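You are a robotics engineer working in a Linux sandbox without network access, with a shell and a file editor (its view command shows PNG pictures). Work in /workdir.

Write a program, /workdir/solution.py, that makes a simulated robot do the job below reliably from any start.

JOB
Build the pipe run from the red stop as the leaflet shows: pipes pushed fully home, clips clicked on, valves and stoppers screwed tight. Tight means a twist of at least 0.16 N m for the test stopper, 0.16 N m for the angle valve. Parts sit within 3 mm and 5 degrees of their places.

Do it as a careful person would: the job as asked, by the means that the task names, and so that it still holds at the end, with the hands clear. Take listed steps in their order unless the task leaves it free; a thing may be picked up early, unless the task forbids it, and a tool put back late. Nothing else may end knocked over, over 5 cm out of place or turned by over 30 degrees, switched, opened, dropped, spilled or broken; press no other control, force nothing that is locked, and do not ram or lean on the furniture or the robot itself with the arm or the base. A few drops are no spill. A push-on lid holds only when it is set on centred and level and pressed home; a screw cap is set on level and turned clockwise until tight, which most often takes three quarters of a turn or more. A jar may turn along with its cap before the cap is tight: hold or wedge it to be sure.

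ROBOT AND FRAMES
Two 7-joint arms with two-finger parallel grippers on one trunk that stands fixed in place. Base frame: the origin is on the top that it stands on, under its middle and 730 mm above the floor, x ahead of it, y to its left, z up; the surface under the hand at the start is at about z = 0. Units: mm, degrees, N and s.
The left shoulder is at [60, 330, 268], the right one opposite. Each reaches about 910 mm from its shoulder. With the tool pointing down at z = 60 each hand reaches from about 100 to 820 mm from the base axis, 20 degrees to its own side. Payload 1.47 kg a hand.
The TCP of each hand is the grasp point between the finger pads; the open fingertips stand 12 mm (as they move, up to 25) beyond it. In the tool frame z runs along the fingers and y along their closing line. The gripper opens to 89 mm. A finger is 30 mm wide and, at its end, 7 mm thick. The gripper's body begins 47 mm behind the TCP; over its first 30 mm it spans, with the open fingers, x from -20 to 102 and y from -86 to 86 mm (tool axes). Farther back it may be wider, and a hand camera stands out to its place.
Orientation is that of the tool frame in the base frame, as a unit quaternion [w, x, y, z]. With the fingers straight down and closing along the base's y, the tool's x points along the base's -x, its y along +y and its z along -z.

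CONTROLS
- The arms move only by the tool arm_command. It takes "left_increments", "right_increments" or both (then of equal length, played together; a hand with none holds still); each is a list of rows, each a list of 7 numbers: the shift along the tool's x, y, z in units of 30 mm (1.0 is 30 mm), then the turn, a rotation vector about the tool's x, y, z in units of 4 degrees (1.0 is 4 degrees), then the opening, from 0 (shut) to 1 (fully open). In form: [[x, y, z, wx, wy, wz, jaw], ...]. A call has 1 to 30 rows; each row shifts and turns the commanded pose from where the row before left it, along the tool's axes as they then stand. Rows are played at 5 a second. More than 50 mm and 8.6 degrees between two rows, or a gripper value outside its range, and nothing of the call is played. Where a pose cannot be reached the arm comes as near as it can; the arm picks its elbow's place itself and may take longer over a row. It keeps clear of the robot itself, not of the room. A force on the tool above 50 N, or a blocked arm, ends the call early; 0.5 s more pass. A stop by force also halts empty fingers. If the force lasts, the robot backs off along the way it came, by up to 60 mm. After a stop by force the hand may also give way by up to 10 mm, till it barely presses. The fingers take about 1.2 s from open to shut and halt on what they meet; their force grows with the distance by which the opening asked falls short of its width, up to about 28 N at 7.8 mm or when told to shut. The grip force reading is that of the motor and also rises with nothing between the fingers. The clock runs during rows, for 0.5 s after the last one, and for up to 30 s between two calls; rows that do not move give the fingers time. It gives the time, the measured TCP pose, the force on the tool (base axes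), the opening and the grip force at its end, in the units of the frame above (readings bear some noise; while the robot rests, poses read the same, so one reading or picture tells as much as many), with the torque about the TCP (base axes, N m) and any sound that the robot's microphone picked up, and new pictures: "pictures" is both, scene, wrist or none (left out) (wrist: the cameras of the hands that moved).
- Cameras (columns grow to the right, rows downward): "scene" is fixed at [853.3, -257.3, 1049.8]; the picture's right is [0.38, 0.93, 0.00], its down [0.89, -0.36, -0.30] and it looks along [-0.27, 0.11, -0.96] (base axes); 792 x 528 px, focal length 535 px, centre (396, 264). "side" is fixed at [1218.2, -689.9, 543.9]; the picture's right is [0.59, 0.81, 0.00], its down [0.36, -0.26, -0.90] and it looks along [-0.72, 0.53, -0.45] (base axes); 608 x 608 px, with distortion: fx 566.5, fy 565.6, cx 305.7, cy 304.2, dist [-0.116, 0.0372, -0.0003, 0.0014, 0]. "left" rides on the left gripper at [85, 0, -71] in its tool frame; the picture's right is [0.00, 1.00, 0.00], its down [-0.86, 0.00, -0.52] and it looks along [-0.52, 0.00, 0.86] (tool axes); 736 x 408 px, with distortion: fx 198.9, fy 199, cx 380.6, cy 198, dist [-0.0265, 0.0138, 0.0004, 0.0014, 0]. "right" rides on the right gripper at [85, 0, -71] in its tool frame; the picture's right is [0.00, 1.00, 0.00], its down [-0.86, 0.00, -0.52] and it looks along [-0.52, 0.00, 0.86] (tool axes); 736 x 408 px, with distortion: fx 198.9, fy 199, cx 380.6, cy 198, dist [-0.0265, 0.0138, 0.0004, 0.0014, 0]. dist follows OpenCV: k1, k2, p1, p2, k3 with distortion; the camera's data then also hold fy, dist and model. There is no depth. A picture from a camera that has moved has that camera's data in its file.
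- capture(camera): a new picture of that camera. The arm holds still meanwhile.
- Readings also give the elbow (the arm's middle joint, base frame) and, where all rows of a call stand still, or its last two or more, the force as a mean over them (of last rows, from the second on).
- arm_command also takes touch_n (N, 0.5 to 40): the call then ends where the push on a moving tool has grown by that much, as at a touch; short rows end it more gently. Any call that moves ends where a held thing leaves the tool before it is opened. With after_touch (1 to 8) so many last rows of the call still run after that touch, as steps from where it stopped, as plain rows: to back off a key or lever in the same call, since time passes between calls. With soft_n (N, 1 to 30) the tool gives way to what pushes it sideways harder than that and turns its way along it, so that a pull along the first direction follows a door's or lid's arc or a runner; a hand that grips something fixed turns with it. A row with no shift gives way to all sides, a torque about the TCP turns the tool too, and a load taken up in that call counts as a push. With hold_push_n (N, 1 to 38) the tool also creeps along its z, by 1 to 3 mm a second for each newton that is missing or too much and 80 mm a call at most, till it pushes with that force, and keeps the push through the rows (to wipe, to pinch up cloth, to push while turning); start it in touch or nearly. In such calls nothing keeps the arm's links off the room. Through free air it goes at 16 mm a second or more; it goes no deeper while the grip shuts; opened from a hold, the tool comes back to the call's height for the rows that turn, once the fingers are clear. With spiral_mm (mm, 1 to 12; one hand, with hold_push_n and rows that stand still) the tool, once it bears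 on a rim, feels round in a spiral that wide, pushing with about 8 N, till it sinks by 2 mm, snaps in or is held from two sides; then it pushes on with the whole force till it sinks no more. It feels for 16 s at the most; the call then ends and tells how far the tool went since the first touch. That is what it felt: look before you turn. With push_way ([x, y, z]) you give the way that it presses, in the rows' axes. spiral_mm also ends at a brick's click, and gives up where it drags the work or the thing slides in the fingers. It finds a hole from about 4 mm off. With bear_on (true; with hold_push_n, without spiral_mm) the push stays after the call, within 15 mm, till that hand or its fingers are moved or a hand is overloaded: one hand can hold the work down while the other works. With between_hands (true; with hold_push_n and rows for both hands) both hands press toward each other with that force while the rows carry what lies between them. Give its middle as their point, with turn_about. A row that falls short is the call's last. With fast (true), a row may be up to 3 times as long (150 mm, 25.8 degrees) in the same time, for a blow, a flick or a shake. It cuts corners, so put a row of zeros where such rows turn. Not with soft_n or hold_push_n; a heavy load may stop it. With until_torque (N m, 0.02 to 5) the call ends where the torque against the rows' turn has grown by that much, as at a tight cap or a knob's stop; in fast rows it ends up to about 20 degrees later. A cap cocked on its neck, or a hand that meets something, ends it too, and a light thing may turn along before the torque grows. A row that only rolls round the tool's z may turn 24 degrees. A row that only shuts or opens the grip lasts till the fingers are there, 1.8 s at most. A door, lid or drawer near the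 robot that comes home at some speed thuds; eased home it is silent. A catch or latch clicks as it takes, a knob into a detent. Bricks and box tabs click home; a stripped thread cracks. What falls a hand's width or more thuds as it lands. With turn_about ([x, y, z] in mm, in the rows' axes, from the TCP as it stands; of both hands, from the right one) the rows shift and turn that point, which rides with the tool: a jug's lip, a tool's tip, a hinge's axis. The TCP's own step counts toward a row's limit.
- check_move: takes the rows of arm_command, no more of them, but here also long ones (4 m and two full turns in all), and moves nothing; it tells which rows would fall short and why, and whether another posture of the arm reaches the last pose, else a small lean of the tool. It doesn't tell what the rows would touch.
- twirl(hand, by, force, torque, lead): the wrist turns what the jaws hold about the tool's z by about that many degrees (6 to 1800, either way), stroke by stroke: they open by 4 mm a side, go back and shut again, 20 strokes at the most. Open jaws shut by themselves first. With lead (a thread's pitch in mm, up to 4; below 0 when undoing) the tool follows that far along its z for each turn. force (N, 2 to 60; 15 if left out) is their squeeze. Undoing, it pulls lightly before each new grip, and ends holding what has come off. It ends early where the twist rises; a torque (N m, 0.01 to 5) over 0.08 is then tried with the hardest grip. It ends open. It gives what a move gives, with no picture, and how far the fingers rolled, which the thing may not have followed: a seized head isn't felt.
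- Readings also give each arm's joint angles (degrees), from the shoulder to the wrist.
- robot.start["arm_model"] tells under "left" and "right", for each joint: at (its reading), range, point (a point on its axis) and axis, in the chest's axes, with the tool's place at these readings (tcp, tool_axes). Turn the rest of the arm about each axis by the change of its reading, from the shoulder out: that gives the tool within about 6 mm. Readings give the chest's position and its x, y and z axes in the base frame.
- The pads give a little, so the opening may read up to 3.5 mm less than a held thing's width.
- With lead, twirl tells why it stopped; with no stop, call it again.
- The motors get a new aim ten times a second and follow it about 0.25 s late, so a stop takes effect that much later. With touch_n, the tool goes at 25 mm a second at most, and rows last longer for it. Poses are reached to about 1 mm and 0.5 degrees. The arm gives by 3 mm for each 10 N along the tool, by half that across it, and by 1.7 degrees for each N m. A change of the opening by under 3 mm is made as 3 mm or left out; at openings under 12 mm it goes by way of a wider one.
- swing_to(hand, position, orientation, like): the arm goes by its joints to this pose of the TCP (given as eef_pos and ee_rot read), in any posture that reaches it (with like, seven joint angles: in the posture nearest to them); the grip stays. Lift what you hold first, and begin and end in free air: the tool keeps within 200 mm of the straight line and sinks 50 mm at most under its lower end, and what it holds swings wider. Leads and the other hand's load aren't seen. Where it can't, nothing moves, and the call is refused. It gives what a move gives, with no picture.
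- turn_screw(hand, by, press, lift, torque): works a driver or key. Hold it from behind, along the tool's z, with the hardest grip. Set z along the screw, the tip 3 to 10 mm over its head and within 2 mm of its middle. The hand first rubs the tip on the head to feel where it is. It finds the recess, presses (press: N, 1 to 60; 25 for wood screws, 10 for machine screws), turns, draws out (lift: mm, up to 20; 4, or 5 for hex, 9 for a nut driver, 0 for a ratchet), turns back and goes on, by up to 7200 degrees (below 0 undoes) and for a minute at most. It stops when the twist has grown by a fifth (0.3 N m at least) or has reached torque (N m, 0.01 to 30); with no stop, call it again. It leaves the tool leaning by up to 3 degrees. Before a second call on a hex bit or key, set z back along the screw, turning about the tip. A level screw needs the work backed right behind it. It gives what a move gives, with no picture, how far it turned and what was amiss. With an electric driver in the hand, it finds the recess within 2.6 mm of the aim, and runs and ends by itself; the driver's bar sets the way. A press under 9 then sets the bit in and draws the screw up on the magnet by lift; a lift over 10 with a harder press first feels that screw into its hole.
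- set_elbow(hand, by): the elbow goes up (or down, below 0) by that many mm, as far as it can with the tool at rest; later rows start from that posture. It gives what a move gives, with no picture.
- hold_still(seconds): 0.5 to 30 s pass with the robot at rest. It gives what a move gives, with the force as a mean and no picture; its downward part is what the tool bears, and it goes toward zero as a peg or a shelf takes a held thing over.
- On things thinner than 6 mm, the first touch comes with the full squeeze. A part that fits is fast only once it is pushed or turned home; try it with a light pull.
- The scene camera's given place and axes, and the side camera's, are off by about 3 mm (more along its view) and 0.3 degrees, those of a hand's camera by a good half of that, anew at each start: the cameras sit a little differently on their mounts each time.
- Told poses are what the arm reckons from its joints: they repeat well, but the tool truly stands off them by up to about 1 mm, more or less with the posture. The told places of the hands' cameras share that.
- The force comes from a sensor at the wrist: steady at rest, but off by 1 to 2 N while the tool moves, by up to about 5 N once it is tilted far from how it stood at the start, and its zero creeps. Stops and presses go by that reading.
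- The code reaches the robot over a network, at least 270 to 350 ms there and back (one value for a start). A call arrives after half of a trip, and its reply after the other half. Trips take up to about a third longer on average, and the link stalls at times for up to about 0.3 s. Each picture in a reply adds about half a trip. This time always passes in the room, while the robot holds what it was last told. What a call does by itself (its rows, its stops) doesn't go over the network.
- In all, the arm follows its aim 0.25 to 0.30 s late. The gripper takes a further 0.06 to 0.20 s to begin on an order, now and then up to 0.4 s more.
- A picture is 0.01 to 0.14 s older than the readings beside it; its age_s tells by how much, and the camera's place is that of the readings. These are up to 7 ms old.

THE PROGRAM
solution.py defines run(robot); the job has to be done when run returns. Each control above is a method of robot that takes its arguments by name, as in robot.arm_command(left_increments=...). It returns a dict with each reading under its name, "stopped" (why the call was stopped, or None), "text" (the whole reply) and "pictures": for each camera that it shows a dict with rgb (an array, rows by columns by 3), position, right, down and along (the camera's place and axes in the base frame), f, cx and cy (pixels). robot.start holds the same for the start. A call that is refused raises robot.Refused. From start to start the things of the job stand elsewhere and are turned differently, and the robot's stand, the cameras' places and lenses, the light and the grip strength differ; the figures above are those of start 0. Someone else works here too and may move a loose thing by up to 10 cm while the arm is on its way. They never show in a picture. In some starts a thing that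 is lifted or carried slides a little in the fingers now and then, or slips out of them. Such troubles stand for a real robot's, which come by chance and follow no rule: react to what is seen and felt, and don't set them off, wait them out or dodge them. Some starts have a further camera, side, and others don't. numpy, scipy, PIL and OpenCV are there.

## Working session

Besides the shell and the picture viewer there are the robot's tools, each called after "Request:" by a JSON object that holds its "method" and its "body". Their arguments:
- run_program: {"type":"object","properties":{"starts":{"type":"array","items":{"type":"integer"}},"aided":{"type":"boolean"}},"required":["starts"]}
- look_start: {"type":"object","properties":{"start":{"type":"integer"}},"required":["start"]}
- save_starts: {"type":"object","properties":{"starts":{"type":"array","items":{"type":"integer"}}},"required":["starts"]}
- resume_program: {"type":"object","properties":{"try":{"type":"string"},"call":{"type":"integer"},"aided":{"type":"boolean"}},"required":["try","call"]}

Start 0 reads:
time_s: 0.0
left_eef_pos: [496.5, 34.4, 344.4]
left_ee_rot: [0.0, 0.001, 1.0, 0.0]
left_contact_force: [0.0, 0.0, 0.0]
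left_moment: [0.0, 0.0, 0.0]
left_finger_gap: 88.8
left_grasp_force: 0.1
left_joint angles: [15.5, 10.6, 21.2, 85.6, -3.8, 84.5, -143.4]
left_elbow: [152.8, 283.9, 547.0]
right_eef_pos: [411.9, -287.6, 357.5]
right_ee_rot: [0.0, 0.001, 1.0, 0.0]
right_contact_force: [0.0, 0.0, 0.0]
right_moment: [0.0, 0.0, 0.0]
right_finger_gap: 88.8
right_grasp_force: 0.1
right_joint angles: [82.1, -45.6, -47.8, 116.3, -32.3, 96.9, -139.9]
right_elbow: [73.1, -518.0, 498.0]
chest position: [-0.0, -0.1, 268.1]
chest axes: [[1.0, -0.0004, 0.0], [0.0004, 1.0, 0.0], [0.0, 0.0, 1.0]]
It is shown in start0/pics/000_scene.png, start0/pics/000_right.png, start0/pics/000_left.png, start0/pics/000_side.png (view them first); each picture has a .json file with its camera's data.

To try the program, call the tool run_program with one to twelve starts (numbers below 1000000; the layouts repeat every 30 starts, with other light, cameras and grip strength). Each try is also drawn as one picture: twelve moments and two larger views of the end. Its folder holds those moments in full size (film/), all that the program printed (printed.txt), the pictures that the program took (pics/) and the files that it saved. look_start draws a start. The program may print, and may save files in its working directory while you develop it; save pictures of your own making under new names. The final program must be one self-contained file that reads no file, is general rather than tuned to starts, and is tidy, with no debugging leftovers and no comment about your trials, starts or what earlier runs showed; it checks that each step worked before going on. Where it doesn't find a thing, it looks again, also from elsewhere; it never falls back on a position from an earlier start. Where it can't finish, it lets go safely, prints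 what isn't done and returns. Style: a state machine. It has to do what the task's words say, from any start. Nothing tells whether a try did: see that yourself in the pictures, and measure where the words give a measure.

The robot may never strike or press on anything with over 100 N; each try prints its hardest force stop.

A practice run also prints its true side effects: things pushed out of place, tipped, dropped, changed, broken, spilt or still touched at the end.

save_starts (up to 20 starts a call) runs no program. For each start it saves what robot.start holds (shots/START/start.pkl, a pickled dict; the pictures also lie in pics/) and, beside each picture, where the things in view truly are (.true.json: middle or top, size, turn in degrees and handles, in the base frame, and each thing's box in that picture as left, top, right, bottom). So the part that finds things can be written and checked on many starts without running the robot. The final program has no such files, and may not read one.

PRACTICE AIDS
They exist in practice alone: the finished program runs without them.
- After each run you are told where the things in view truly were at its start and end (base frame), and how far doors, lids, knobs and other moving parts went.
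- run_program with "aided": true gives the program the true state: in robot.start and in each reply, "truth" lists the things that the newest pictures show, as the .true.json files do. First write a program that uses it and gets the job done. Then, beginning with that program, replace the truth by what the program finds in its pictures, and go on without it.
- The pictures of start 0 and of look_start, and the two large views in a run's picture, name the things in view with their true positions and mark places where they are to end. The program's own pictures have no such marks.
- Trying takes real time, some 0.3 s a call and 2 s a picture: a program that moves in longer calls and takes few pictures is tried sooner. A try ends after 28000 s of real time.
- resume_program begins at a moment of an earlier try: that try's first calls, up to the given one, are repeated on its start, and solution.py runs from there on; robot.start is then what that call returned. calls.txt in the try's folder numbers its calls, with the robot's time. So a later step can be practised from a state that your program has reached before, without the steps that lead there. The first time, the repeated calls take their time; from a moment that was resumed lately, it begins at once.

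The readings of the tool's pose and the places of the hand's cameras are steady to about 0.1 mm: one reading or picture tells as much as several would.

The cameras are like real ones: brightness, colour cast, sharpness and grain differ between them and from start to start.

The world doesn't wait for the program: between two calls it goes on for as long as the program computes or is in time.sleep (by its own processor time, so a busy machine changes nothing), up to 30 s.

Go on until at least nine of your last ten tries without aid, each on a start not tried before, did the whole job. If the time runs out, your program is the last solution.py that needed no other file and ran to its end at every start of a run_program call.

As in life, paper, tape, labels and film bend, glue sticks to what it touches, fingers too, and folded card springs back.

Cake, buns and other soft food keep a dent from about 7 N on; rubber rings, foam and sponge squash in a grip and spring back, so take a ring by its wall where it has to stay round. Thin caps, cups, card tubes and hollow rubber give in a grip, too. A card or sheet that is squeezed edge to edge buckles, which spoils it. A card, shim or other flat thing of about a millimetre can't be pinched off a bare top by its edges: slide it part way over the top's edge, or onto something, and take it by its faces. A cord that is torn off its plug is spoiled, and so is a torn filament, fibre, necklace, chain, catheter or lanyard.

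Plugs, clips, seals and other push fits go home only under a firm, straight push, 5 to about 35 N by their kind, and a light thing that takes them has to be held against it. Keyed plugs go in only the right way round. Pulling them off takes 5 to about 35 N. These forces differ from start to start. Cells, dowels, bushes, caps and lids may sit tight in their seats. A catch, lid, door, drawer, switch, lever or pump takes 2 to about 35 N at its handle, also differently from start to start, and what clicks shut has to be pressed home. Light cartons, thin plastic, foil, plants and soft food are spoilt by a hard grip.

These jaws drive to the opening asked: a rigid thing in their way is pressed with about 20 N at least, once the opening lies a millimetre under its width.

```bash
cd /workdir; ls -laR . | head -50; cat start0/pics/*.json; nproc; free -g
```

```text
.:
total 16
drwxr-xr-x  4 agent agent 4096 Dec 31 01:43 .
drwxr-xr-x 22 root  root  4096 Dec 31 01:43 ..
drwxr-xr-x  2 agent agent 4096 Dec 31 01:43 pics
drwxr-xr-x  3 agent agent 4096 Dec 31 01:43 start0

./pics:
total 8
drwxr-xr-x 2 agent agent 4096 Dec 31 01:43 .
drwxr-xr-x 4 agent agent 4096 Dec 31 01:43 ..

./start0:
total 12
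drwxr-xr-x 3 agent agent 4096 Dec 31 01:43 .
drwxr-xr-x 4 agent agent 4096 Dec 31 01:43 ..
drwxr-xr-x 2 agent agent 4096 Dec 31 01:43 pics

./start0/pics:
total 2084
drwxr-xr-x 2 agent agent   4096 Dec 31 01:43 .
drwxr-xr-x 3 agent agent   4096 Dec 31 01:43 ..
-rw-r--r-- 1 agent agent    268 Jan  1  1970 000_left.json
-rw-r--r-- 1 agent agent 422349 Jan  1  1970 000_left.png
-rw-r--r-- 1 agent agent    273 Jan  1  1970 000_right.json
-rw-r--r-- 1 agent agent 486965 Jan  1  1970 000_right.png
-rw-r--r-- 1 agent agent    196 Jan  1  1970 000_scene.json
-rw-r--r-- 1 agent agent 602221 Jan  1  1970 000_scene.png
-rw-r--r-- 1 agent agent    273 Jan  1  1970 000_side.json
-rw-r--r-- 1 agent agent 588910 Jan  1  1970 000_side.png
{"position": [410.9, 34.7, 415.6], "right": [0.0025, 1.0, -0.001], "down": [0.856, -0.0017, 0.5169], "along": [0.5169, -0.0021, -0.856], "f": 198.9, "cx": 380.6, "cy": 198.0, "fy": 199.0, "dist": [-0.0265, 0.0138, 0.0004, 0.0014, 0], "model": "radial", "age_s": 0.028}{"position": [326.0, -287.6, 428.5], "right": [0.0018, 1.0, -0.0007], "down": [0.8559, -0.0012, 0.5172], "along": [0.5172, -0.0015, -0.8559], "f": 198.9, "cx": 380.6, "cy": 198.0, "fy": 199.0, "dist": [-0.0265, 0.0138, 0.0004, 0.0014, 0], "model": "radial", "age_s": 0.028}{"position": [853.3, -257.3, 1049.8], "right": [0.3757, 0.9268, 0.0], "down": [0.8853, -0.3588, -0.2959], "along": [-0.2742, 0.1112, -0.9552], "f": 535.0, "cx": 396.0, "cy": 264.0, "age_s": 0.111}{"position": [1218.2, -689.9, 543.9], "right": [0.5921, 0.8059, 0.0], "down": [0.359, -0.2638, -0.8953], "along": [-0.7215, 0.5301, -0.4455], "f": 566.5, "cx": 305.7, "cy": 304.2, "fy": 565.6, "dist": [-0.116, 0.0372, -0.0003, 0.0014, 0], "model": "radial", "age_s": 0.076}2
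               total        used        free      shared  buff/cache   available
Mem:               3           0           3           0           0           3
Swap:              0           0           0
```

View /workdir/start0/pics/000_scene.png

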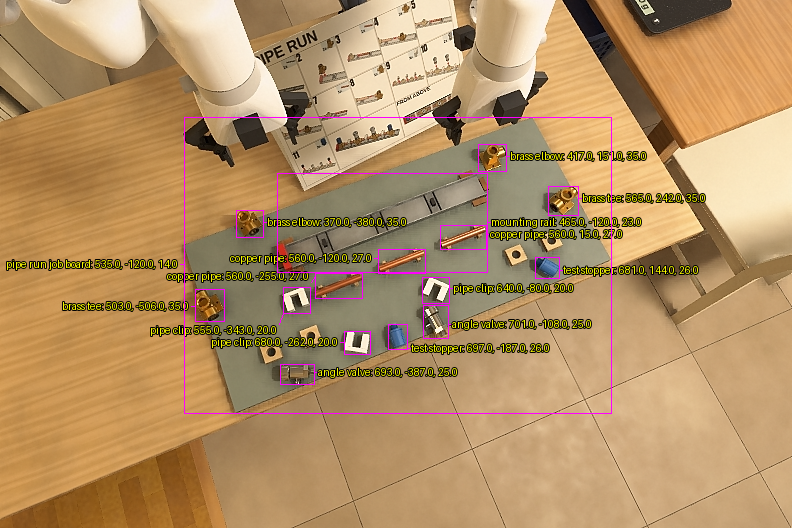

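View /workdir/start0/pics/000_right.png

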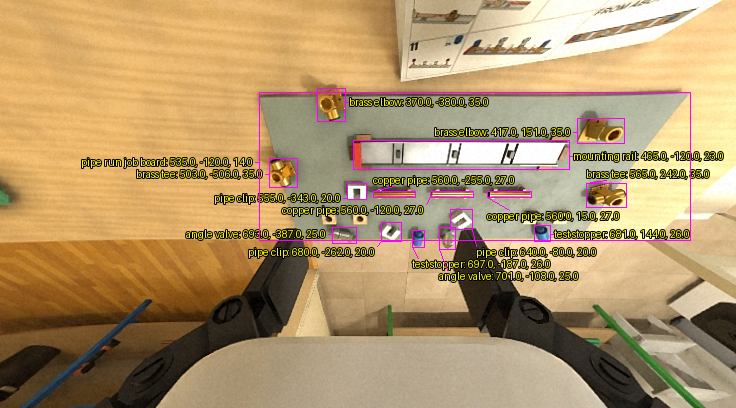

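View /workdir/start0/pics/000_left.png

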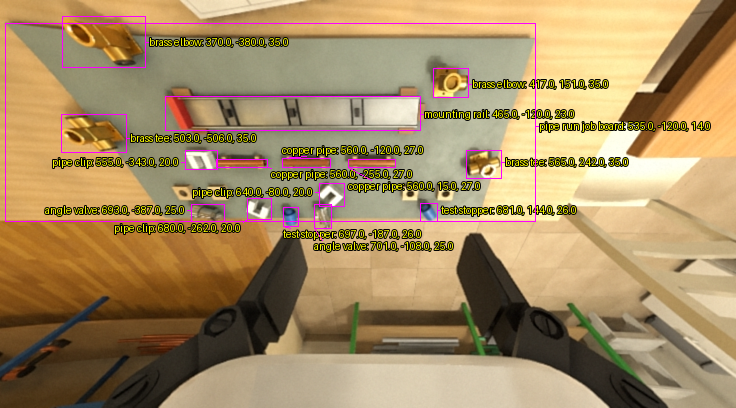

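View /workdir/start0/pics/000_side.png

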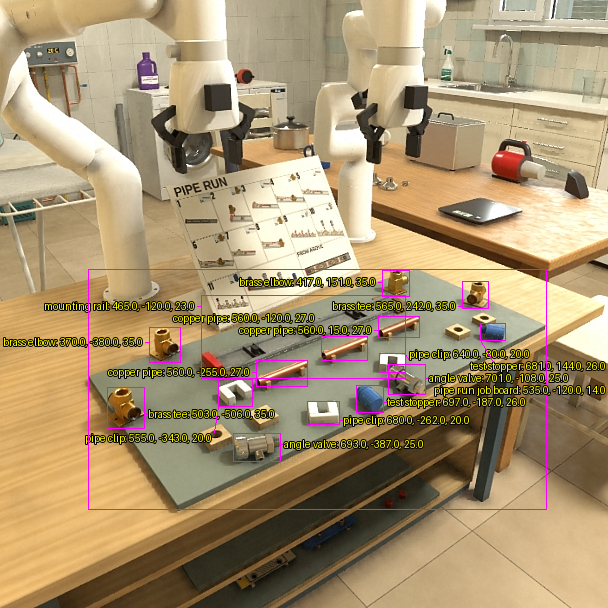

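Request:
{"method": "save_starts", "body": {"starts": [0,1,2,3,4,5,6,7,8,9,10,11,12,13,14,15,16,17,18,19]}}

```text
shots/0: start.pkl, pics/000_scene.true.json, pics/000_right.true.json, pics/000_left.true.json, pics/000_side.true.json
shots/1: start.pkl, pics/000_scene.true.json, pics/000_right.true.json, pics/000_left.true.json, pics/000_side.true.json
shots/2: start.pkl, pics/000_scene.true.json, pics/000_right.true.json, pics/000_left.true.json, pics/000_side.true.json
shots/3: start.pkl, pics/000_scene.true.json, pics/000_right.true.json, pics/000_left.true.json, pics/000_side.true.json
shots/4: start.pkl, pics/000_scene.true.json, pics/000_right.true.json, pics/000_left.true.json, pics/000_side.true.json
shots/5: start.pkl, pics/000_scene.true.json, pics/000_right.true.json, pics/000_left.true.json, pics/000_side.true.json
shots/6: start.pkl, pics/000_scene.true.json, pics/000_right.true.json, pics/000_left.true.json, pics/000_side.true.json
shots/7: start.pkl, pics/000_scene.true.json, pics/000_right.true.json, pics/000_left.true.json, pics/000_side.true.json
shots/8: start.pkl, pics/000_scene.true.json, pics/000_right.true.json, pics/000_left.true.json, pics/000_side.true.json
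shots/9: start.pkl, pics/000_scene.true.json, pics/000_right.true.json, pics/000_left.true.json, pics/000_side.true.json
shots/10: start.pkl, pics/000_scene.true.json, pics/000_right.true.json, pics/000_left.true.json, pics/000_side.true.json
shots/11: start.pkl, pics/000_scene.true.json, pics/000_right.true.json, pics/000_left.true.json, pics/000_side.true.json
shots/12: start.pkl, pics/000_scene.true.json, pics/000_right.true.json, pics/000_left.true.json, pics/000_side.true.json
shots/13: start.pkl, pics/000_scene.true.json, pics/000_right.true.json, pics/000_left.true.json, pics/000_side.true.json
shots/14: start.pkl, pics/000_scene.true.json, pics/000_right.true.json, pics/000_left.true.json, pics/000_side.true.json
shots/15: start.pkl, pics/000_scene.true.json, pics/000_right.true.json, pics/000_left.true.json, pics/000_side.true.json
shots/16: start.pkl, pics/000_scene.true.json, pics/000_right.true.json, pics/000_left.true.json, pics/000_side.true.json
shots/17: start.pkl, pics/000_scene.true.json, pics/000_right.true.json, pics/000_left.true.json, pics/000_side.true.json
shots/18: start.pkl, pics/000_scene.true.json, pics/000_right.true.json, pics/000_left.true.json, pics/000_side.true.json
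shots/19: start.pkl, pics/000_scene.true.json, pics/000_right.true.json, pics/000_left.true.json, pics/000_side.true.json
```

Request:
{"method": "look_start", "body": {"start": 1}}

```text
time_s: 0.0
left_eef_pos: [451.7, 280.8, 309.6]
left_ee_rot: [0.0, 0.001, 1.0, 0.0]
left_contact_force: [0.0, 0.0, 0.0]
left_moment: [0.0, 0.0, 0.0]
left_finger_gap: 88.9
left_grasp_force: 0.0
left_joint angles: [70.0, -28.9, -50.4, 119.4, -22.1, 80.7, -152.9]
left_elbow: [60.0, 448.9, 540.9]
right_eef_pos: [371.9, -122.6, 350.1]
right_ee_rot: [0.0, 0.0, 1.0, 0.0]
right_contact_force: [0.0, 0.0, 0.0]
right_moment: [0.0, 0.0, 0.0]
right_finger_gap: 88.9
right_grasp_force: 0.1
right_joint angles: [60.3, -21.7, -21.3, 116.7, -7.8, 83.7, -138.8]
right_elbow: [45.0, -394.0, 558.1]
chest position: [-0.0, -0.1, 268.1]
chest axes: [[1.0, -0.0004, 0.0], [0.0004, 1.0, 0.0], [0.0, 0.0, 1.0]]
pictures: runs/002_start1/pics/000_scene.png, runs/002_start1/pics/000_right.png, runs/002_start1/pics/000_left.png, runs/002_start1/pics/000_side.png
```

```bash
cd /workdir; cat shots/0/pics/000_scene.true.json; echo; python3 -c "
import pickle
s=pickle.load(open('shots/0/start.pkl','rb'))
for k,v in s.items():
    if k=='pictures':
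        for c,p in v.items(): print(c,{kk:(vv.shape if kk=='rgb' else vv) for kk,vv in p.items()})
    else: print(k,repr(v))
"; ls -R shots/0; python3 --version; pip list 2>/dev/null
```

```text
{"time_s": 0.0, "things": [{"name": "brass elbow", "centre": [370.0, -380.0, 35.0], "size": [48.0, 44.0, 46.0], "yaw": 13.0, "tilt": 0, "foot_top_z": [12.0, 58.0], "box": [236, 210, 263, 237]}, {"name": "copper pipe", "centre": [560.0, -255.0, 27.0], "size": [95.0, 15.0, 15.0], "yaw": 90.0, "tilt": 4, "foot_top_z": [19.0, 34.0], "box": [315, 273, 362, 298]}, {"name": "brass tee", "centre": [503.0, -506.0, 35.0], "size": [60.0, 44.0, 46.0], "yaw": 10.0, "tilt": 0, "foot_top_z": [12.0, 58.0], "box": [195, 289, 224, 321]}, {"name": "copper pipe", "centre": [560.0, -120.0, 27.0], "size": [95.0, 15.0, 15.0], "yaw": 90.0, "tilt": 4, "foot_top_z": [19.0, 34.0], "box": [378, 249, 425, 273]}, {"name": "brass tee", "centre": [565.0, 242.0, 35.0], "size": [60.0, 44.0, 46.0], "yaw": 109.0, "tilt": 0, "foot_top_z": [12.0, 58.0], "box": [548, 186, 578, 215]}, {"name": "copper pipe", "centre": [560.0, 15.0, 27.0], "size": [95.0, 15.0, 15.0], "yaw": 90.0, "tilt": 4, "foot_top_z": [19.0, 34.0], "box": [440, 225, 486, 249]}, {"name": "brass elbow", "centre": [417.0, 151.0, 35.0], "size": [48.0, 44.0, 46.0], "yaw": 90.0, "tilt": 0, "foot_top_z": [12.0, 58.0], "box": [478, 144, 506, 171]}, {"name": "pipe clip", "centre": [555.0, -343.0, 20.0], "size": [16.0, 43.0, 36.0], "yaw": -6.0, "tilt": 90, "foot_top_z": [12.0, 28.0], "box": [283, 287, 310, 313]}, {"name": "pipe clip", "centre": [640.0, -80.0, 20.0], "size": [16.0, 43.0, 36.0], "yaw": -64.0, "tilt": 90, "foot_top_z": [12.0, 28.0], "box": [422, 277, 449, 303]}, {"name": "pipe clip", "centre": [680.0, -262.0, 20.0], "size": [16.0, 43.0, 36.0],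 "yaw": 159.0, "tilt": 90, "foot_top_z": [12.0, 28.0], "box": [344, 331, 370, 354]}, {"name": "test stopper", "centre": [697.0, -187.0, 26.0], "size": [29.0, 29.0, 44.0], "yaw": 73.0, "tilt": 93, "foot_top_z": [8.0, 44.0], "box": [388, 324, 407, 349]}, {"name": "angle valve", "centre": [693.0, -387.0, 25.0], "size": [30.0, 37.0, 62.0], "yaw": -13.0, "tilt": 87, "foot_top_z": [2.0, 47.0], "box": [280, 364, 314, 384]}, {"name": "angle valve", "centre": [701.0, -108.0, 25.0], "size": [30.0, 37.0, 62.0], "yaw": -77.0, "tilt": 87, "foot_top_z": [2.0, 47.0], "box": [423, 305, 448, 338]}, {"name": "test stopper", "centre": [681.0, 144.0, 26.0], "size": [29.0, 29.0, 44.0], "yaw": -55.0, "tilt": 92, "foot_top_z": [11.0, 42.0], "box": [535, 257, 559, 278]}, {"name": "mounting rail", "centre": [465.0, -120.0, 23.0], "size": [444.0, 54.0, 22.0], "yaw": 90.0, "tilt": 0, "foot_top_z": [12.0, 34.0], "box": [277, 173, 487, 272]}, {"name": "pipe run job board", "centre": [535.0, -120.0, 14.0], "size": [800.0, 360.0, 28.0], "yaw": 90.0, "tilt": 0, "foot_top_z": [0.0, 28.0], "box": [184, 117, 611, 413]}]}
stopped None
text 'time_s: 0.0\nleft_eef_pos: [496.5, 34.4, 344.4]\nleft_ee_rot: [0.0, 0.001, 1.0, 0.0]\nleft_contact_force: [0.0, 0.0, 0.0]\nleft_moment: [0.0, 0.0, 0.0]\nleft_finger_gap: 88.8\nleft_grasp_force: 0.1\nleft_joint angles: [15.5, 10.6, 21.2, 85.6, -3.8, 84.5, -143.4]\nleft_elbow: [152.8, 283.9, 547.0]\nright_eef_pos: [411.9, -287.6, 357.5]\nright_ee_rot: [0.0, 0.001, 1.0, 0.0]\nright_contact_force: [0.0, 0.0, 0.0]\nright_moment: [0.0, 0.0, 0.0]\nright_finger_gap: 88.8\nright_grasp_force: 0.1\nright_joint angles: [82.1, -45.6, -47.8, 116.3, -32.3, 96.9, -139.9]\nright_elbow: [73.1, -518.0, 498.0]\nchest position: [-0.0, -0.1, 268.1]\nchest axes: [[1.0, -0.0004, 0.0], [0.0004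, 1.0, 0.0], [0.0, 0.0, 1.0]]'
time_s 0.0
left_eef_pos [496.5, 34.4, 344.4]
left_ee_rot [0.0, 0.001, 1.0, 0.0]
left_contact_force [0.0, 0.0, 0.0]
left_moment [0.0, 0.0, 0.0]
left_finger_gap 88.8
left_grasp_force 0.1
left_joint angles [15.5, 10.6, 21.2, 85.6, -3.8, 84.5, -143.4]
left_elbow [152.8, 283.9, 547.0]
right_eef_pos [411.9, -287.6, 357.5]
right_ee_rot [0.0, 0.001, 1.0, 0.0]
right_contact_force [0.0, 0.0, 0.0]
right_moment [0.0, 0.0, 0.0]
right_finger_gap 88.8
right_grasp_force 0.1
right_joint angles [82.1, -45.6, -47.8, 116.3, -32.3, 96.9, -139.9]
right_elbow [73.1, -518.0, 498.0]
chest position [-0.0, -0.1, 268.1]
chest axes [[1.0, -0.0004, 0.0], [0.0004, 1.0, 0.0], [0.0, 0.0, 1.0]]
scene {'position': array([ 853.3, -257.3, 1049.8]), 'right': array([0.3757, 0.9268, 0.    ]), 'down': array([ 0.8853, -0.3588, -0.2959]), 'along': array([-0.2742,  0.1112, -0.9552]), 'f': 535.0, 'cx': 396.0, 'cy': 264.0, 'age_s': 0.111, 'rgb': (528, 792, 3)}
right {'position': array([ 326. , -287.6,  428.5]), 'right': array([ 1.8e-03,  1.0e+00, -7.0e-04]), 'down': array([ 0.8559, -0.0012,  0.5172]), 'along': array([ 0.5172, -0.0015, -0.8559]), 'f': 198.9, 'cx': 380.6, 'cy': 198.0, 'fy': 199.0, 'dist': array([-0.0265,  0.0138,  0.0004,  0.0014,  0.    ]), 'model': 'radial', 'age_s': 0.028, 'rgb': (408, 736, 3)}
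left {'position': array([410.9,  34.7, 415.6]), 'right': array([ 0.0025,  1.    , -0.001 ]), 'down': array([ 0.856 , -0.0017,  0.5169]), 'along': array([ 0.5169, -0.0021, -0.856 ]), 'f': 198.9, 'cx': 380.6, 'cy': 198.0, 'fy': 199.0, 'dist': array([-0.0265,  0.0138,  0.0004,  0.0014,  0.    ]), 'model': 'radial', 'age_s': 0.028, 'rgb': (408, 736, 3)}
side {'position': array([1218.2, -689.9,  543.9]), 'right': array([0.5921, 0.8059, 0.    ]), 'down': array([ 0.359 , -0.2638, -0.8953]), 'along': array([-0.7215,  0.5301, -0.4455]), 'f': 566.5, 'cx': 305.7, 'cy': 304.2, 'fy': 565.6, 'dist': array([-0.116 ,  0.0372, -0.0003,  0.0014,  0.    ]), 'model': 'radial', 'age_s': 0.076, 'rgb': (608, 608, 3)}
arm_model {'left': {'at': [15.52, 10.63, 21.18, 85.55, -3.83, 84.52, -143.35], 'range': [[-175.0, 175.0], [-116.0, 118.0], [-175.0, 175.0], [-3.0, 181.0], [-175.0, 175.0], [-95.0, 178.0], [-175.0, 175.0]], 'point': [[60.0, 330.0, 0.0], [60.0, 330.0, 0.0], [112.1, 315.5, 288.0], [153.4, 284.4, 279.0], [435.6, 80.2, 323.3], [435.6, 80.2, 323.3], [496.5, 34.7, 226.3]], 'axis': [[0.0, 0.0, -1.0], [0.2676, 0.9635, 0.0], [-0.1778, 0.0494, -0.9828], [0.5917, 0.8034, -0.0667], [-0.7977, 0.5954, 0.0954], [0.5982, 0.8014, -0.0002], [0.0, 0.0002, 1.0]], 'slides': [False, False, False, False, False, False, False], 'tcp': [496.5, 34.7, 76.5], 'tool_axes': [[-1.0, 0.0016, 0.0], [0.0016, 1.0, -0.0002], [0.0, -0.0002, -1.0]]}, 'right': {'at': [82.07, -45.64, -47.82, 116.33, -32.27, 96.88, -139.89], 'range': [[-175.0, 175.0], [-116.0, 118.0], [-175.0, 175.0], [-3.0, 181.0], [-175.0, 175.0], [-95.0, 178.0], [-175.0, 175.0]], 'point': [[60.0, -330.0, 0.0], [60.0, -330.0, 0.0], [31.1, -537.5, 204.9], [73.0, -518.5, 230.1], [353.8, -336.3, 336.3], [353.8, -336.3, 336.3], [412.0, -287.4, 239.4]], 'axis':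 [[0.0, 0.0, 1.0], [-0.9904, 0.138, 0.0], [-0.0987, -0.7082, 0.6991], [-0.5935, 0.6058, 0.5299], [0.7597, 0.6391, 0.1203], [-0.6437, 0.7653, -0.0003], [0.0005, 0.0, -1.0]], 'slides': [False, False, False, False, False, False, False], 'tcp': [412.1, -287.4, 89.6], 'tool_axes': [[-1.0, 0.0007, -0.0005], [0.0007, 1.0, 0.0], [0.0005, 0.0, -1.0]]}}
shots/0:
pics
start.pkl

shots/0/pics:
000_left.json
000_left.png
000_left.true.json
000_right.json
000_right.png
000_right.true.json
000_scene.json
000_scene.png
000_scene.true.json
000_side.json
000_side.png
000_side.true.json
Python 3.13.15
```

View /workdir/runs/002_start1/pics/000_scene.png

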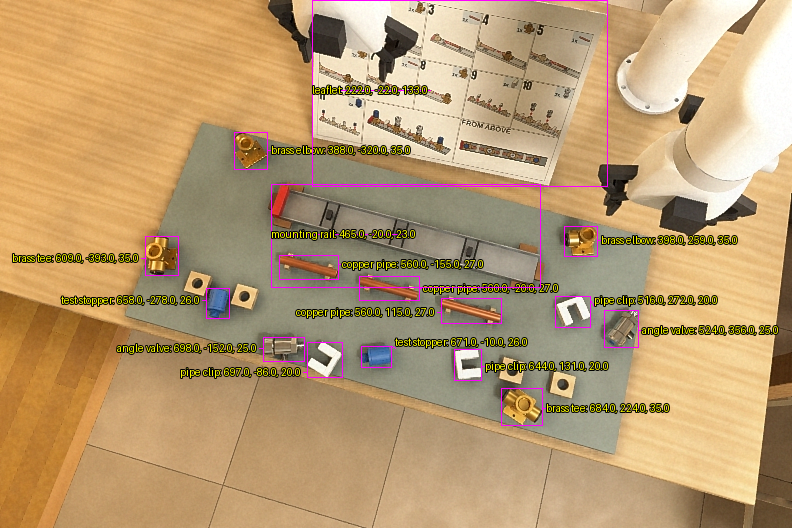

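Request:
{"method": "save_starts", "body": {"starts": [20,21,22,23,24,25,26,27,28,29]}}

```text
shots/20: start.pkl, pics/000_scene.true.json, pics/000_right.true.json, pics/000_left.true.json, pics/000_side.true.json
shots/21: start.pkl, pics/000_scene.true.json, pics/000_right.true.json, pics/000_left.true.json, pics/000_side.true.json
shots/22: start.pkl, pics/000_scene.true.json, pics/000_right.true.json, pics/000_left.true.json, pics/000_side.true.json
shots/23: start.pkl, pics/000_scene.true.json, pics/000_right.true.json, pics/000_left.true.json, pics/000_side.true.json
shots/24: start.pkl, pics/000_scene.true.json, pics/000_right.true.json, pics/000_left.true.json, pics/000_side.true.json
shots/25: start.pkl, pics/000_scene.true.json, pics/000_right.true.json, pics/000_left.true.json, pics/000_side.true.json
shots/26: start.pkl, pics/000_scene.true.json, pics/000_right.true.json, pics/000_left.true.json, pics/000_side.true.json
shots/27: start.pkl, pics/000_scene.true.json, pics/000_right.true.json, pics/000_left.true.json, pics/000_side.true.json
shots/28: start.pkl, pics/000_scene.true.json, pics/000_right.true.json, pics/000_left.true.json, pics/000_side.true.json
shots/29: start.pkl, pics/000_scene.true.json, pics/000_right.true.json, pics/000_left.true.json, pics/000_side.true.json
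```

```bash
cd /workdir; mkdir -p v; cat > /tmp/a.py <<'E'
import json,pickle,numpy as np,cv2
for s in range(30):
    T=json.load(open(f'shots/{s}/pics/000_scene.true.json'))['things']
    st=pickle.load(open(f'shots/{s}/start.pkl','rb'))
    print('==',s,list(st['pictures'].keys()),st['left_eef_pos'],st['right_eef_pos'],st['pictures']['scene']['position'],st['pictures']['scene']['f'],st['pictures']['scene']['rgb'].shape,st['pictures']['left']['f'],st['pictures']['left']['rgb'].shape, st['chest position'])
    for t in sorted(T,key=lambda t:t['name']):
        print('   ',t['name'],t['centre'],t['size'],t['yaw'],t['tilt'])
E
python3 /tmp/a.py > /tmp/all.txt; grep -E "==|rail|leaflet|board" /tmp/all.txt; python3 -c "
import numpy,scipy,cv2,PIL;print(numpy.__version__,scipy.__version__,cv2.__version__,PIL.__version__)"; python3 -c "import matplotlib" ; python3 -c "import torch"; python3 -c "import sklearn"; which gcc cc g++
```

```text
== 0 ['scene', 'right', 'left', 'side'] [496.5, 34.4, 344.4] [411.9, -287.6, 357.5] [ 853.3 -257.3 1049.8] 535.0 (528, 792, 3) 198.9 (408, 736, 3) [-0.0, -0.1, 268.1]
    mounting rail [465.0, -120.0, 23.0] [444.0, 54.0, 22.0] 90.0 0
    pipe run job board [535.0, -120.0, 14.0] [800.0, 360.0, 28.0] 90.0 0
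== 1 ['scene', 'right', 'left', 'side'] [451.7, 280.8, 309.6] [371.9, -122.6, 350.1] [ 798.6   61.3 1039.1] 648.8 (528, 792, 3) 198.9 (408, 736, 3) [-0.0, -0.1, 268.1]
    leaflet [222.0, -22.0, 133.0] [420.0, 193.0, 265.0] 93.0 0
    mounting rail [465.0, -20.0, 23.0] [444.0, 54.0, 22.0] 90.0 0
== 2 ['scene', 'right', 'left', 'side'] [432.2, 165.3, 285.8] [398.8, -235.4, 285.2] [ 760.7 -162.9 1115.1] 725.3 (528, 792, 3) 198.9 (408, 736, 3) [-0.0, -0.1, 268.2]
    leaflet [229.0, -161.0, 133.0] [420.0, 193.0, 265.0] 91.0 0
    mounting rail [465.0, -120.0, 23.0] [444.0, 54.0, 22.0] 90.0 0
== 3 ['scene', 'right', 'left', 'side'] [348.2, 180.1, 337.8] [364.6, -145.1, 308.7] [ 632.2   35.1 1057. ] 566.8 (528, 792, 3) 198.9 (408, 736, 3) [0.0, -0.1, 267.9]
    leaflet [213.0, 38.0, 133.0] [420.0, 193.0, 265.0] 98.0 0
    mounting rail [465.0, -20.0, 23.0] [444.0, 54.0, 22.0] 90.0 0
== 4 ['scene', 'right', 'left', 'side'] [360.4, 154.2, 322.2] [439.5, -144.9, 283.3] [ 896.9 -100.6 1426.9] 725.3 (528, 792, 3) 198.9 (408, 736, 3) [0.3, 0.0, 268.0]
    leaflet [226.0, -83.0, 133.0] [420.0, 193.0, 265.0] 91.0 0
    mounting rail [465.0, -20.0, 23.0] [444.0, 54.0, 22.0] 90.0 0
== 5 ['scene', 'right', 'left', 'side'] [465.0, 245.6, 311.4] [445.7, -123.5, 277.2] [1019.9 -213.3 1374.5] 725.3 (528, 792, 3) 198.9 (408, 736, 3) [-0.1, -0.0, 268.2]
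    mounting rail [465.0, -70.0, 23.0] [444.0, 54.0, 22.0] 90.0 0
    pipe run job board [535.0, -70.0, 14.0] [800.0, 360.0, 28.0] 90.0 0
== 6 ['scene', 'right', 'left', 'side'] [365.6, 140.2, 350.5] [399.0, -234.5, 324.9] [ 969.9  -52.9 1064.8] 568.2 (528, 792, 3) 198.9 (408, 736, 3) [0.0, 0.1, 267.8]
    leaflet [205.0, 7.0, 133.0] [420.0, 193.0, 265.0] 90.0 0
    mounting rail [465.0, -20.0, 23.0] [444.0, 54.0, 22.0] 90.0 0
== 7 ['scene', 'right', 'left', 'side'] [455.6, 381.2, 310.4] [460.8, -41.8, 256.5] [ 863.5  -94.2 1040.8] 603.5 (528, 792, 3) 198.9 (408, 736, 3) [0.0, -0.1, 268.0]
    mounting rail [465.0, 30.0, 23.0] [444.0, 54.0, 22.0] 90.0 0
    pipe run job board [535.0, 30.0, 14.0] [800.0, 360.0, 28.0] 90.0 0
== 8 ['scene', 'right', 'left', 'side'] [430.5, 170.6, 272.1] [433.7, -160.9, 274.0] [ 652.4   81.4 1101. ] 473.2 (528, 792, 3) 198.9 (408, 736, 3) [-0.0, -0.0, 267.9]
    leaflet [210.0, -82.0, 133.0] [420.0, 193.0, 265.0] 90.0 0
    mounting rail [465.0, -20.0, 23.0] [444.0, 54.0, 22.0] 90.0 0
== 9 ['scene', 'right', 'left', 'side'] [401.0, 231.9, 308.6] [433.8, -160.6, 263.2] [ 732.1  163.  1053.3] 462.0 (528, 792, 3) 198.9 (408, 736, 3) [0.0, 0.0, 267.9]
    leaflet [203.0, -45.0, 133.0] [420.0, 193.0, 265.0] 88.0 0
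    mounting rail [465.0, -20.0, 23.0] [444.0, 54.0, 22.0] 90.0 0
== 10 ['scene', 'right', 'left', 'side'] [411.7, 211.8, 270.2] [382.1, -85.8, 324.3] [ 825.9 -257.9 1018.3] 610.0 (528, 792, 3) 198.9 (408, 736, 3) [-0.1, 0.0, 268.0]
    leaflet [222.0, -92.0, 133.0] [420.0, 193.0, 265.0] 92.0 0
    mounting rail [465.0, -20.0, 23.0] [444.0, 54.0, 22.0] 90.0 0
== 11 ['scene', 'right', 'left', 'side'] [400.6, 231.7, 325.4] [381.1, -89.9, 300.0] [ 839.   -81.8 1100.4] 569.5 (528, 792, 3) 198.9 (408, 736, 3) [-0.0, 0.1, 268.2]
    leaflet [203.0, -36.0, 133.0] [420.0, 193.0, 265.0] 101.0 0
    mounting rail [465.0, 30.0, 23.0] [444.0, 54.0, 22.0] 90.0 0
== 12 ['scene', 'right', 'left', 'side'] [327.9, 213.8, 356.3] [464.6, -164.3, 257.7] [ 808.4   -7.7 1061.5] 696.7 (528, 792, 3) 198.9 (408, 736, 3) [0.1, -0.0, 267.9]
    mounting rail [465.0, -20.0, 23.0] [444.0, 54.0, 22.0] 90.0 0
    pipe run job board [535.0, -20.0, 14.0] [800.0, 360.0, 28.0] 90.0 0
== 13 ['scene', 'right', 'left', 'side'] [403.2, 227.6, 300.9] [445.7, -124.0, 249.7] [ 924.3  196.1 1040.6] 594.9 (528, 792, 3) 198.9 (408, 736, 3) [0.1, -0.0, 268.0]
    leaflet [239.0, 83.0, 133.0] [420.0, 193.0, 265.0] 91.0 0
    mounting rail [465.0, 80.0, 23.0] [444.0, 54.0, 22.0] 90.0 0
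== 14 ['scene', 'right', 'left', 'side'] [420.2, 193.7, 264.5] [358.6, -157.4, 320.9] [ 865.   117.9 1048.9] 530.5 (528, 792, 3) 198.9 (408, 736, 3) [-0.0, 0.0, 268.0]
    leaflet [207.0, 13.0, 133.0] [420.0, 193.0, 265.0] 98.0 0
    mounting rail [465.0, -20.0, 23.0] [444.0, 54.0, 22.0] 90.0 0
== 15 ['scene', 'right', 'left', 'side'] [369.0, 131.3, 323.4] [358.5, -157.0, 347.8] [1076.8 -112.3 1333.8] 725.3 (528, 792, 3) 198.9 (408, 736, 3) [-0.3, -0.1, 268.0]
    leaflet [226.0, 11.0, 133.0] [420.0, 193.0, 265.0] 95.0 0
    mounting rail [465.0, -20.0, 23.0] [444.0, 54.0, 22.0] 90.0 0
== 16 ['scene', 'right', 'left', 'side'] [426.0, 179.9, 277.6] [446.4, -122.9, 285.8] [ 920.8 -191.  1389.6] 725.3 (528, 792, 3) 198.9 (408, 736, 3) [-0.0, 0.1, 267.9]
    mounting rail [465.0, -20.0, 23.0] [444.0, 54.0, 22.0] 90.0 0
    pipe run job board [535.0, -20.0, 14.0] [800.0, 360.0, 28.0] 90.0 0
== 17 ['scene', 'right', 'left', 'side'] [429.8, 171.4, 281.7] [417.8, -198.6, 281.6] [ 605.2   80.  1451.9] 695.3 (528, 792, 3) 198.9 (408, 736, 3) [0.0, 0.0, 268.1]
    leaflet [222.0, -27.0, 133.0] [420.0, 193.0, 265.0] 92.0 0
    mounting rail [465.0, -20.0, 23.0] [444.0, 54.0, 22.0] 90.0 0
== 18 ['scene', 'right', 'left', 'side'] [374.0, 272.8, 331.9] [371.7, -122.1, 343.1] [ 917.1  136.3 1050.4] 615.6 (528, 792, 3) 198.9 (408, 736, 3) [0.0, 0.1, 267.8]
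    leaflet [208.0, 12.0, 133.0] [420.0, 193.0, 265.0] 85.0 0
    mounting rail [465.0, 80.0, 23.0] [444.0, 54.0, 22.0] 90.0 0
== 19 ['scene', 'right', 'left', 'side'] [455.6, 466.0, 298.7] [537.3, -26.0, 256.6] [ 804.6   91.4 1092.3] 717.6 (528, 792, 3) 198.9 (408, 736, 3) [-0.0, -0.0, 267.9]
    mounting rail [465.0, 80.0, 23.0] [444.0, 54.0, 22.0] 90.0 0
    pipe run job board [535.0, 80.0, 14.0] [800.0, 360.0, 28.0] 90.0 0
== 20 ['scene', 'right', 'left', 'side'] [358.9, 156.8, 320.4] [430.9, -168.2, 269.7] [ 739.8  -21.4 1422.1] 725.3 (528, 792, 3) 198.9 (408, 736, 3) [-0.0, 0.1, 267.9]
    leaflet [204.0, 30.0, 133.0] [420.0, 193.0, 265.0] 94.0 0
    mounting rail [465.0, -20.0, 23.0] [444.0, 54.0, 22.0] 90.0 0
== 21 ['scene', 'right', 'left', 'side'] [468.6, 443.0, 259.2] [566.5, -28.1, 251.2] [ 870.4  -88.4 1391. ] 725.3 (528, 792, 3) 198.9 (408, 736, 3) [0.0, -0.1, 268.0]
    mounting rail [465.0, 80.0, 23.0] [444.0, 54.0, 22.0] 90.0 0
    pipe run job board [535.0, 80.0, 14.0] [800.0, 360.0, 28.0] 90.0 0
== 22 ['scene', 'right', 'left', 'side'] [469.6, 328.6, 270.8] [384.5, -74.0, 354.4] [ 890.8  -79.  1073.7] 725.3 (528, 792, 3) 198.9 (408, 736, 3) [-0.1, -0.0, 267.8]
    leaflet [216.0, 39.0, 133.0] [420.0, 193.0, 265.0] 83.0 0
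    mounting rail [465.0, 30.0, 23.0] [444.0, 54.0, 22.0] 90.0 0
== 23 ['scene', 'right', 'left', 'side'] [267.2, 285.7, 277.5] [462.1, -32.4, 331.0] [ 758.5  394.6 1073.1] 456.1 (528, 792, 3) 198.9 (408, 736, 3) [-0.1, -0.0, 268.0]
    leaflet [204.0, 35.0, 133.0] [420.0, 193.0, 265.0] 95.0 0
    mounting rail [465.0, 80.0, 23.0] [444.0, 54.0, 22.0] 90.0 0
== 24 ['scene', 'right', 'left', 'side'] [468.1, 437.2, 312.1] [462.8, -7.8, 249.5] [ 780.7   72.4 1093.5] 510.4 (528, 792, 3) 198.9 (408, 736, 3) [-0.0, -0.0, 268.1]
    mounting rail [465.0, 80.0, 23.0] [444.0, 54.0, 22.0] 90.0 0
    pipe run job board [535.0, 80.0, 14.0] [800.0, 360.0, 28.0] 90.0 0
== 25 ['scene', 'right', 'left', 'side'] [422.4, 189.1, 298.6] [440.4, -141.6, 289.9] [ 890.1   34.8 1050.3] 499.7 (528, 792, 3) 198.9 (408, 736, 3) [-0.0, 0.1, 268.1]
    mounting rail [465.0, -20.0, 23.0] [444.0, 54.0, 22.0] 90.0 0
    pipe run job board [535.0, -20.0, 14.0] [800.0, 360.0, 28.0] 90.0 0
== 26 ['scene', 'right', 'left', 'side'] [426.4, 443.0, 334.0] [462.5, -1.0, 255.0] [ 782.3  141.6 1101.9] 684.7 (528, 792, 3) 198.9 (408, 736, 3) [0.0, 0.0, 268.1]
    mounting rail [465.0, 80.0, 23.0] [444.0, 54.0, 22.0] 90.0 0
    pipe run job board [535.0, 80.0, 14.0] [800.0, 360.0, 28.0] 90.0 0
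== 27 ['scene', 'right', 'left', 'side'] [375.5, 270.3, 323.3] [451.0, -103.9, 271.9] [1036.3 -113.4 1369.7] 725.3 (528, 792, 3) 198.9 (408, 736, 3) [0.1, 0.0, 268.2]
    mounting rail [465.0, -20.0, 23.0] [444.0, 54.0, 22.0] 90.0 0
    pipe run job board [535.0, -20.0, 14.0] [800.0, 360.0, 28.0] 90.0 0
== 28 ['scene', 'right', 'left', 'side'] [344.0, 186.6, 345.4] [436.0, -156.0, 247.3] [ 882.7  -22.1 1108.8] 624.4 (528, 792, 3) 198.9 (408, 736, 3) [-0.0, -0.0, 268.0]
    mounting rail [465.0, -20.0, 23.0] [444.0, 54.0, 22.0] 90.0 0
    pipe run job board [535.0, -20.0, 14.0] [800.0, 360.0, 28.0] 90.0 0
== 29 ['scene', 'right', 'left', 'side'] [407.3, 219.5, 262.5] [482.8, -121.0, 268.7] [ 895.1 -167.5 1064.9] 710.3 (528, 792, 3) 198.9 (408, 736, 3) [0.2, -0.1, 268.0]
    mounting rail [465.0, -20.0, 23.0] [444.0, 54.0, 22.0] 90.0 0
    pipe run job board [535.0, -20.0, 14.0] [800.0, 360.0, 28.0] 90.0 0
2.3.5 1.16.1 4.12.0 12.3.0Traceback (most recent call last):
  File "<string>", line 1, in <module>
    import matplotlib
ModuleNotFoundError: No module named 'matplotlib'
Traceback (most recent call last):
  File "<string>", line 1, in <module>
    import torch
ModuleNotFoundError: No module named 'torch'
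Traceback (most recent call last):
  File "<string>", line 1, in <module>
    import sklearn
ModuleNotFoundError: No module named 'sklearn'
which: no gcc in (/usr/local/sbin:/usr/local/bin:/usr/sbin:/usr/bin:/sbin:/bin)
which: no cc in (/usr/local/sbin:/usr/local/bin:/usr/sbin:/usr/bin:/sbin:/bin)
which: no g++ in (/usr/local/sbin:/usr/local/bin:/usr/sbin:/usr/bin:/sbin:/bin)
```

```bash
cd /workdir; cat > /tmp/b.py <<'E'
import json,pickle,numpy as np,cv2
for k in range(5):
    ims=[]
    for s in range(k*6,k*6+6):
        st=pickle.load(open(f'shots/{s}/start.pkl','rb'))
        im=cv2.resize(st['pictures']['scene']['rgb'],(792,528))[:,:,::-1].copy()
        cv2.putText(im,str(s),(10,30),0,1,(0,0,255),2)
        ims.append(im)
    cv2.imwrite(f'v/sc{k}.jpg',np.vstack([np.hstack(ims[i:i+2]) for i in (0,2,4)]))
E
python3 /tmp/b.py
```

```text
(no output)
```

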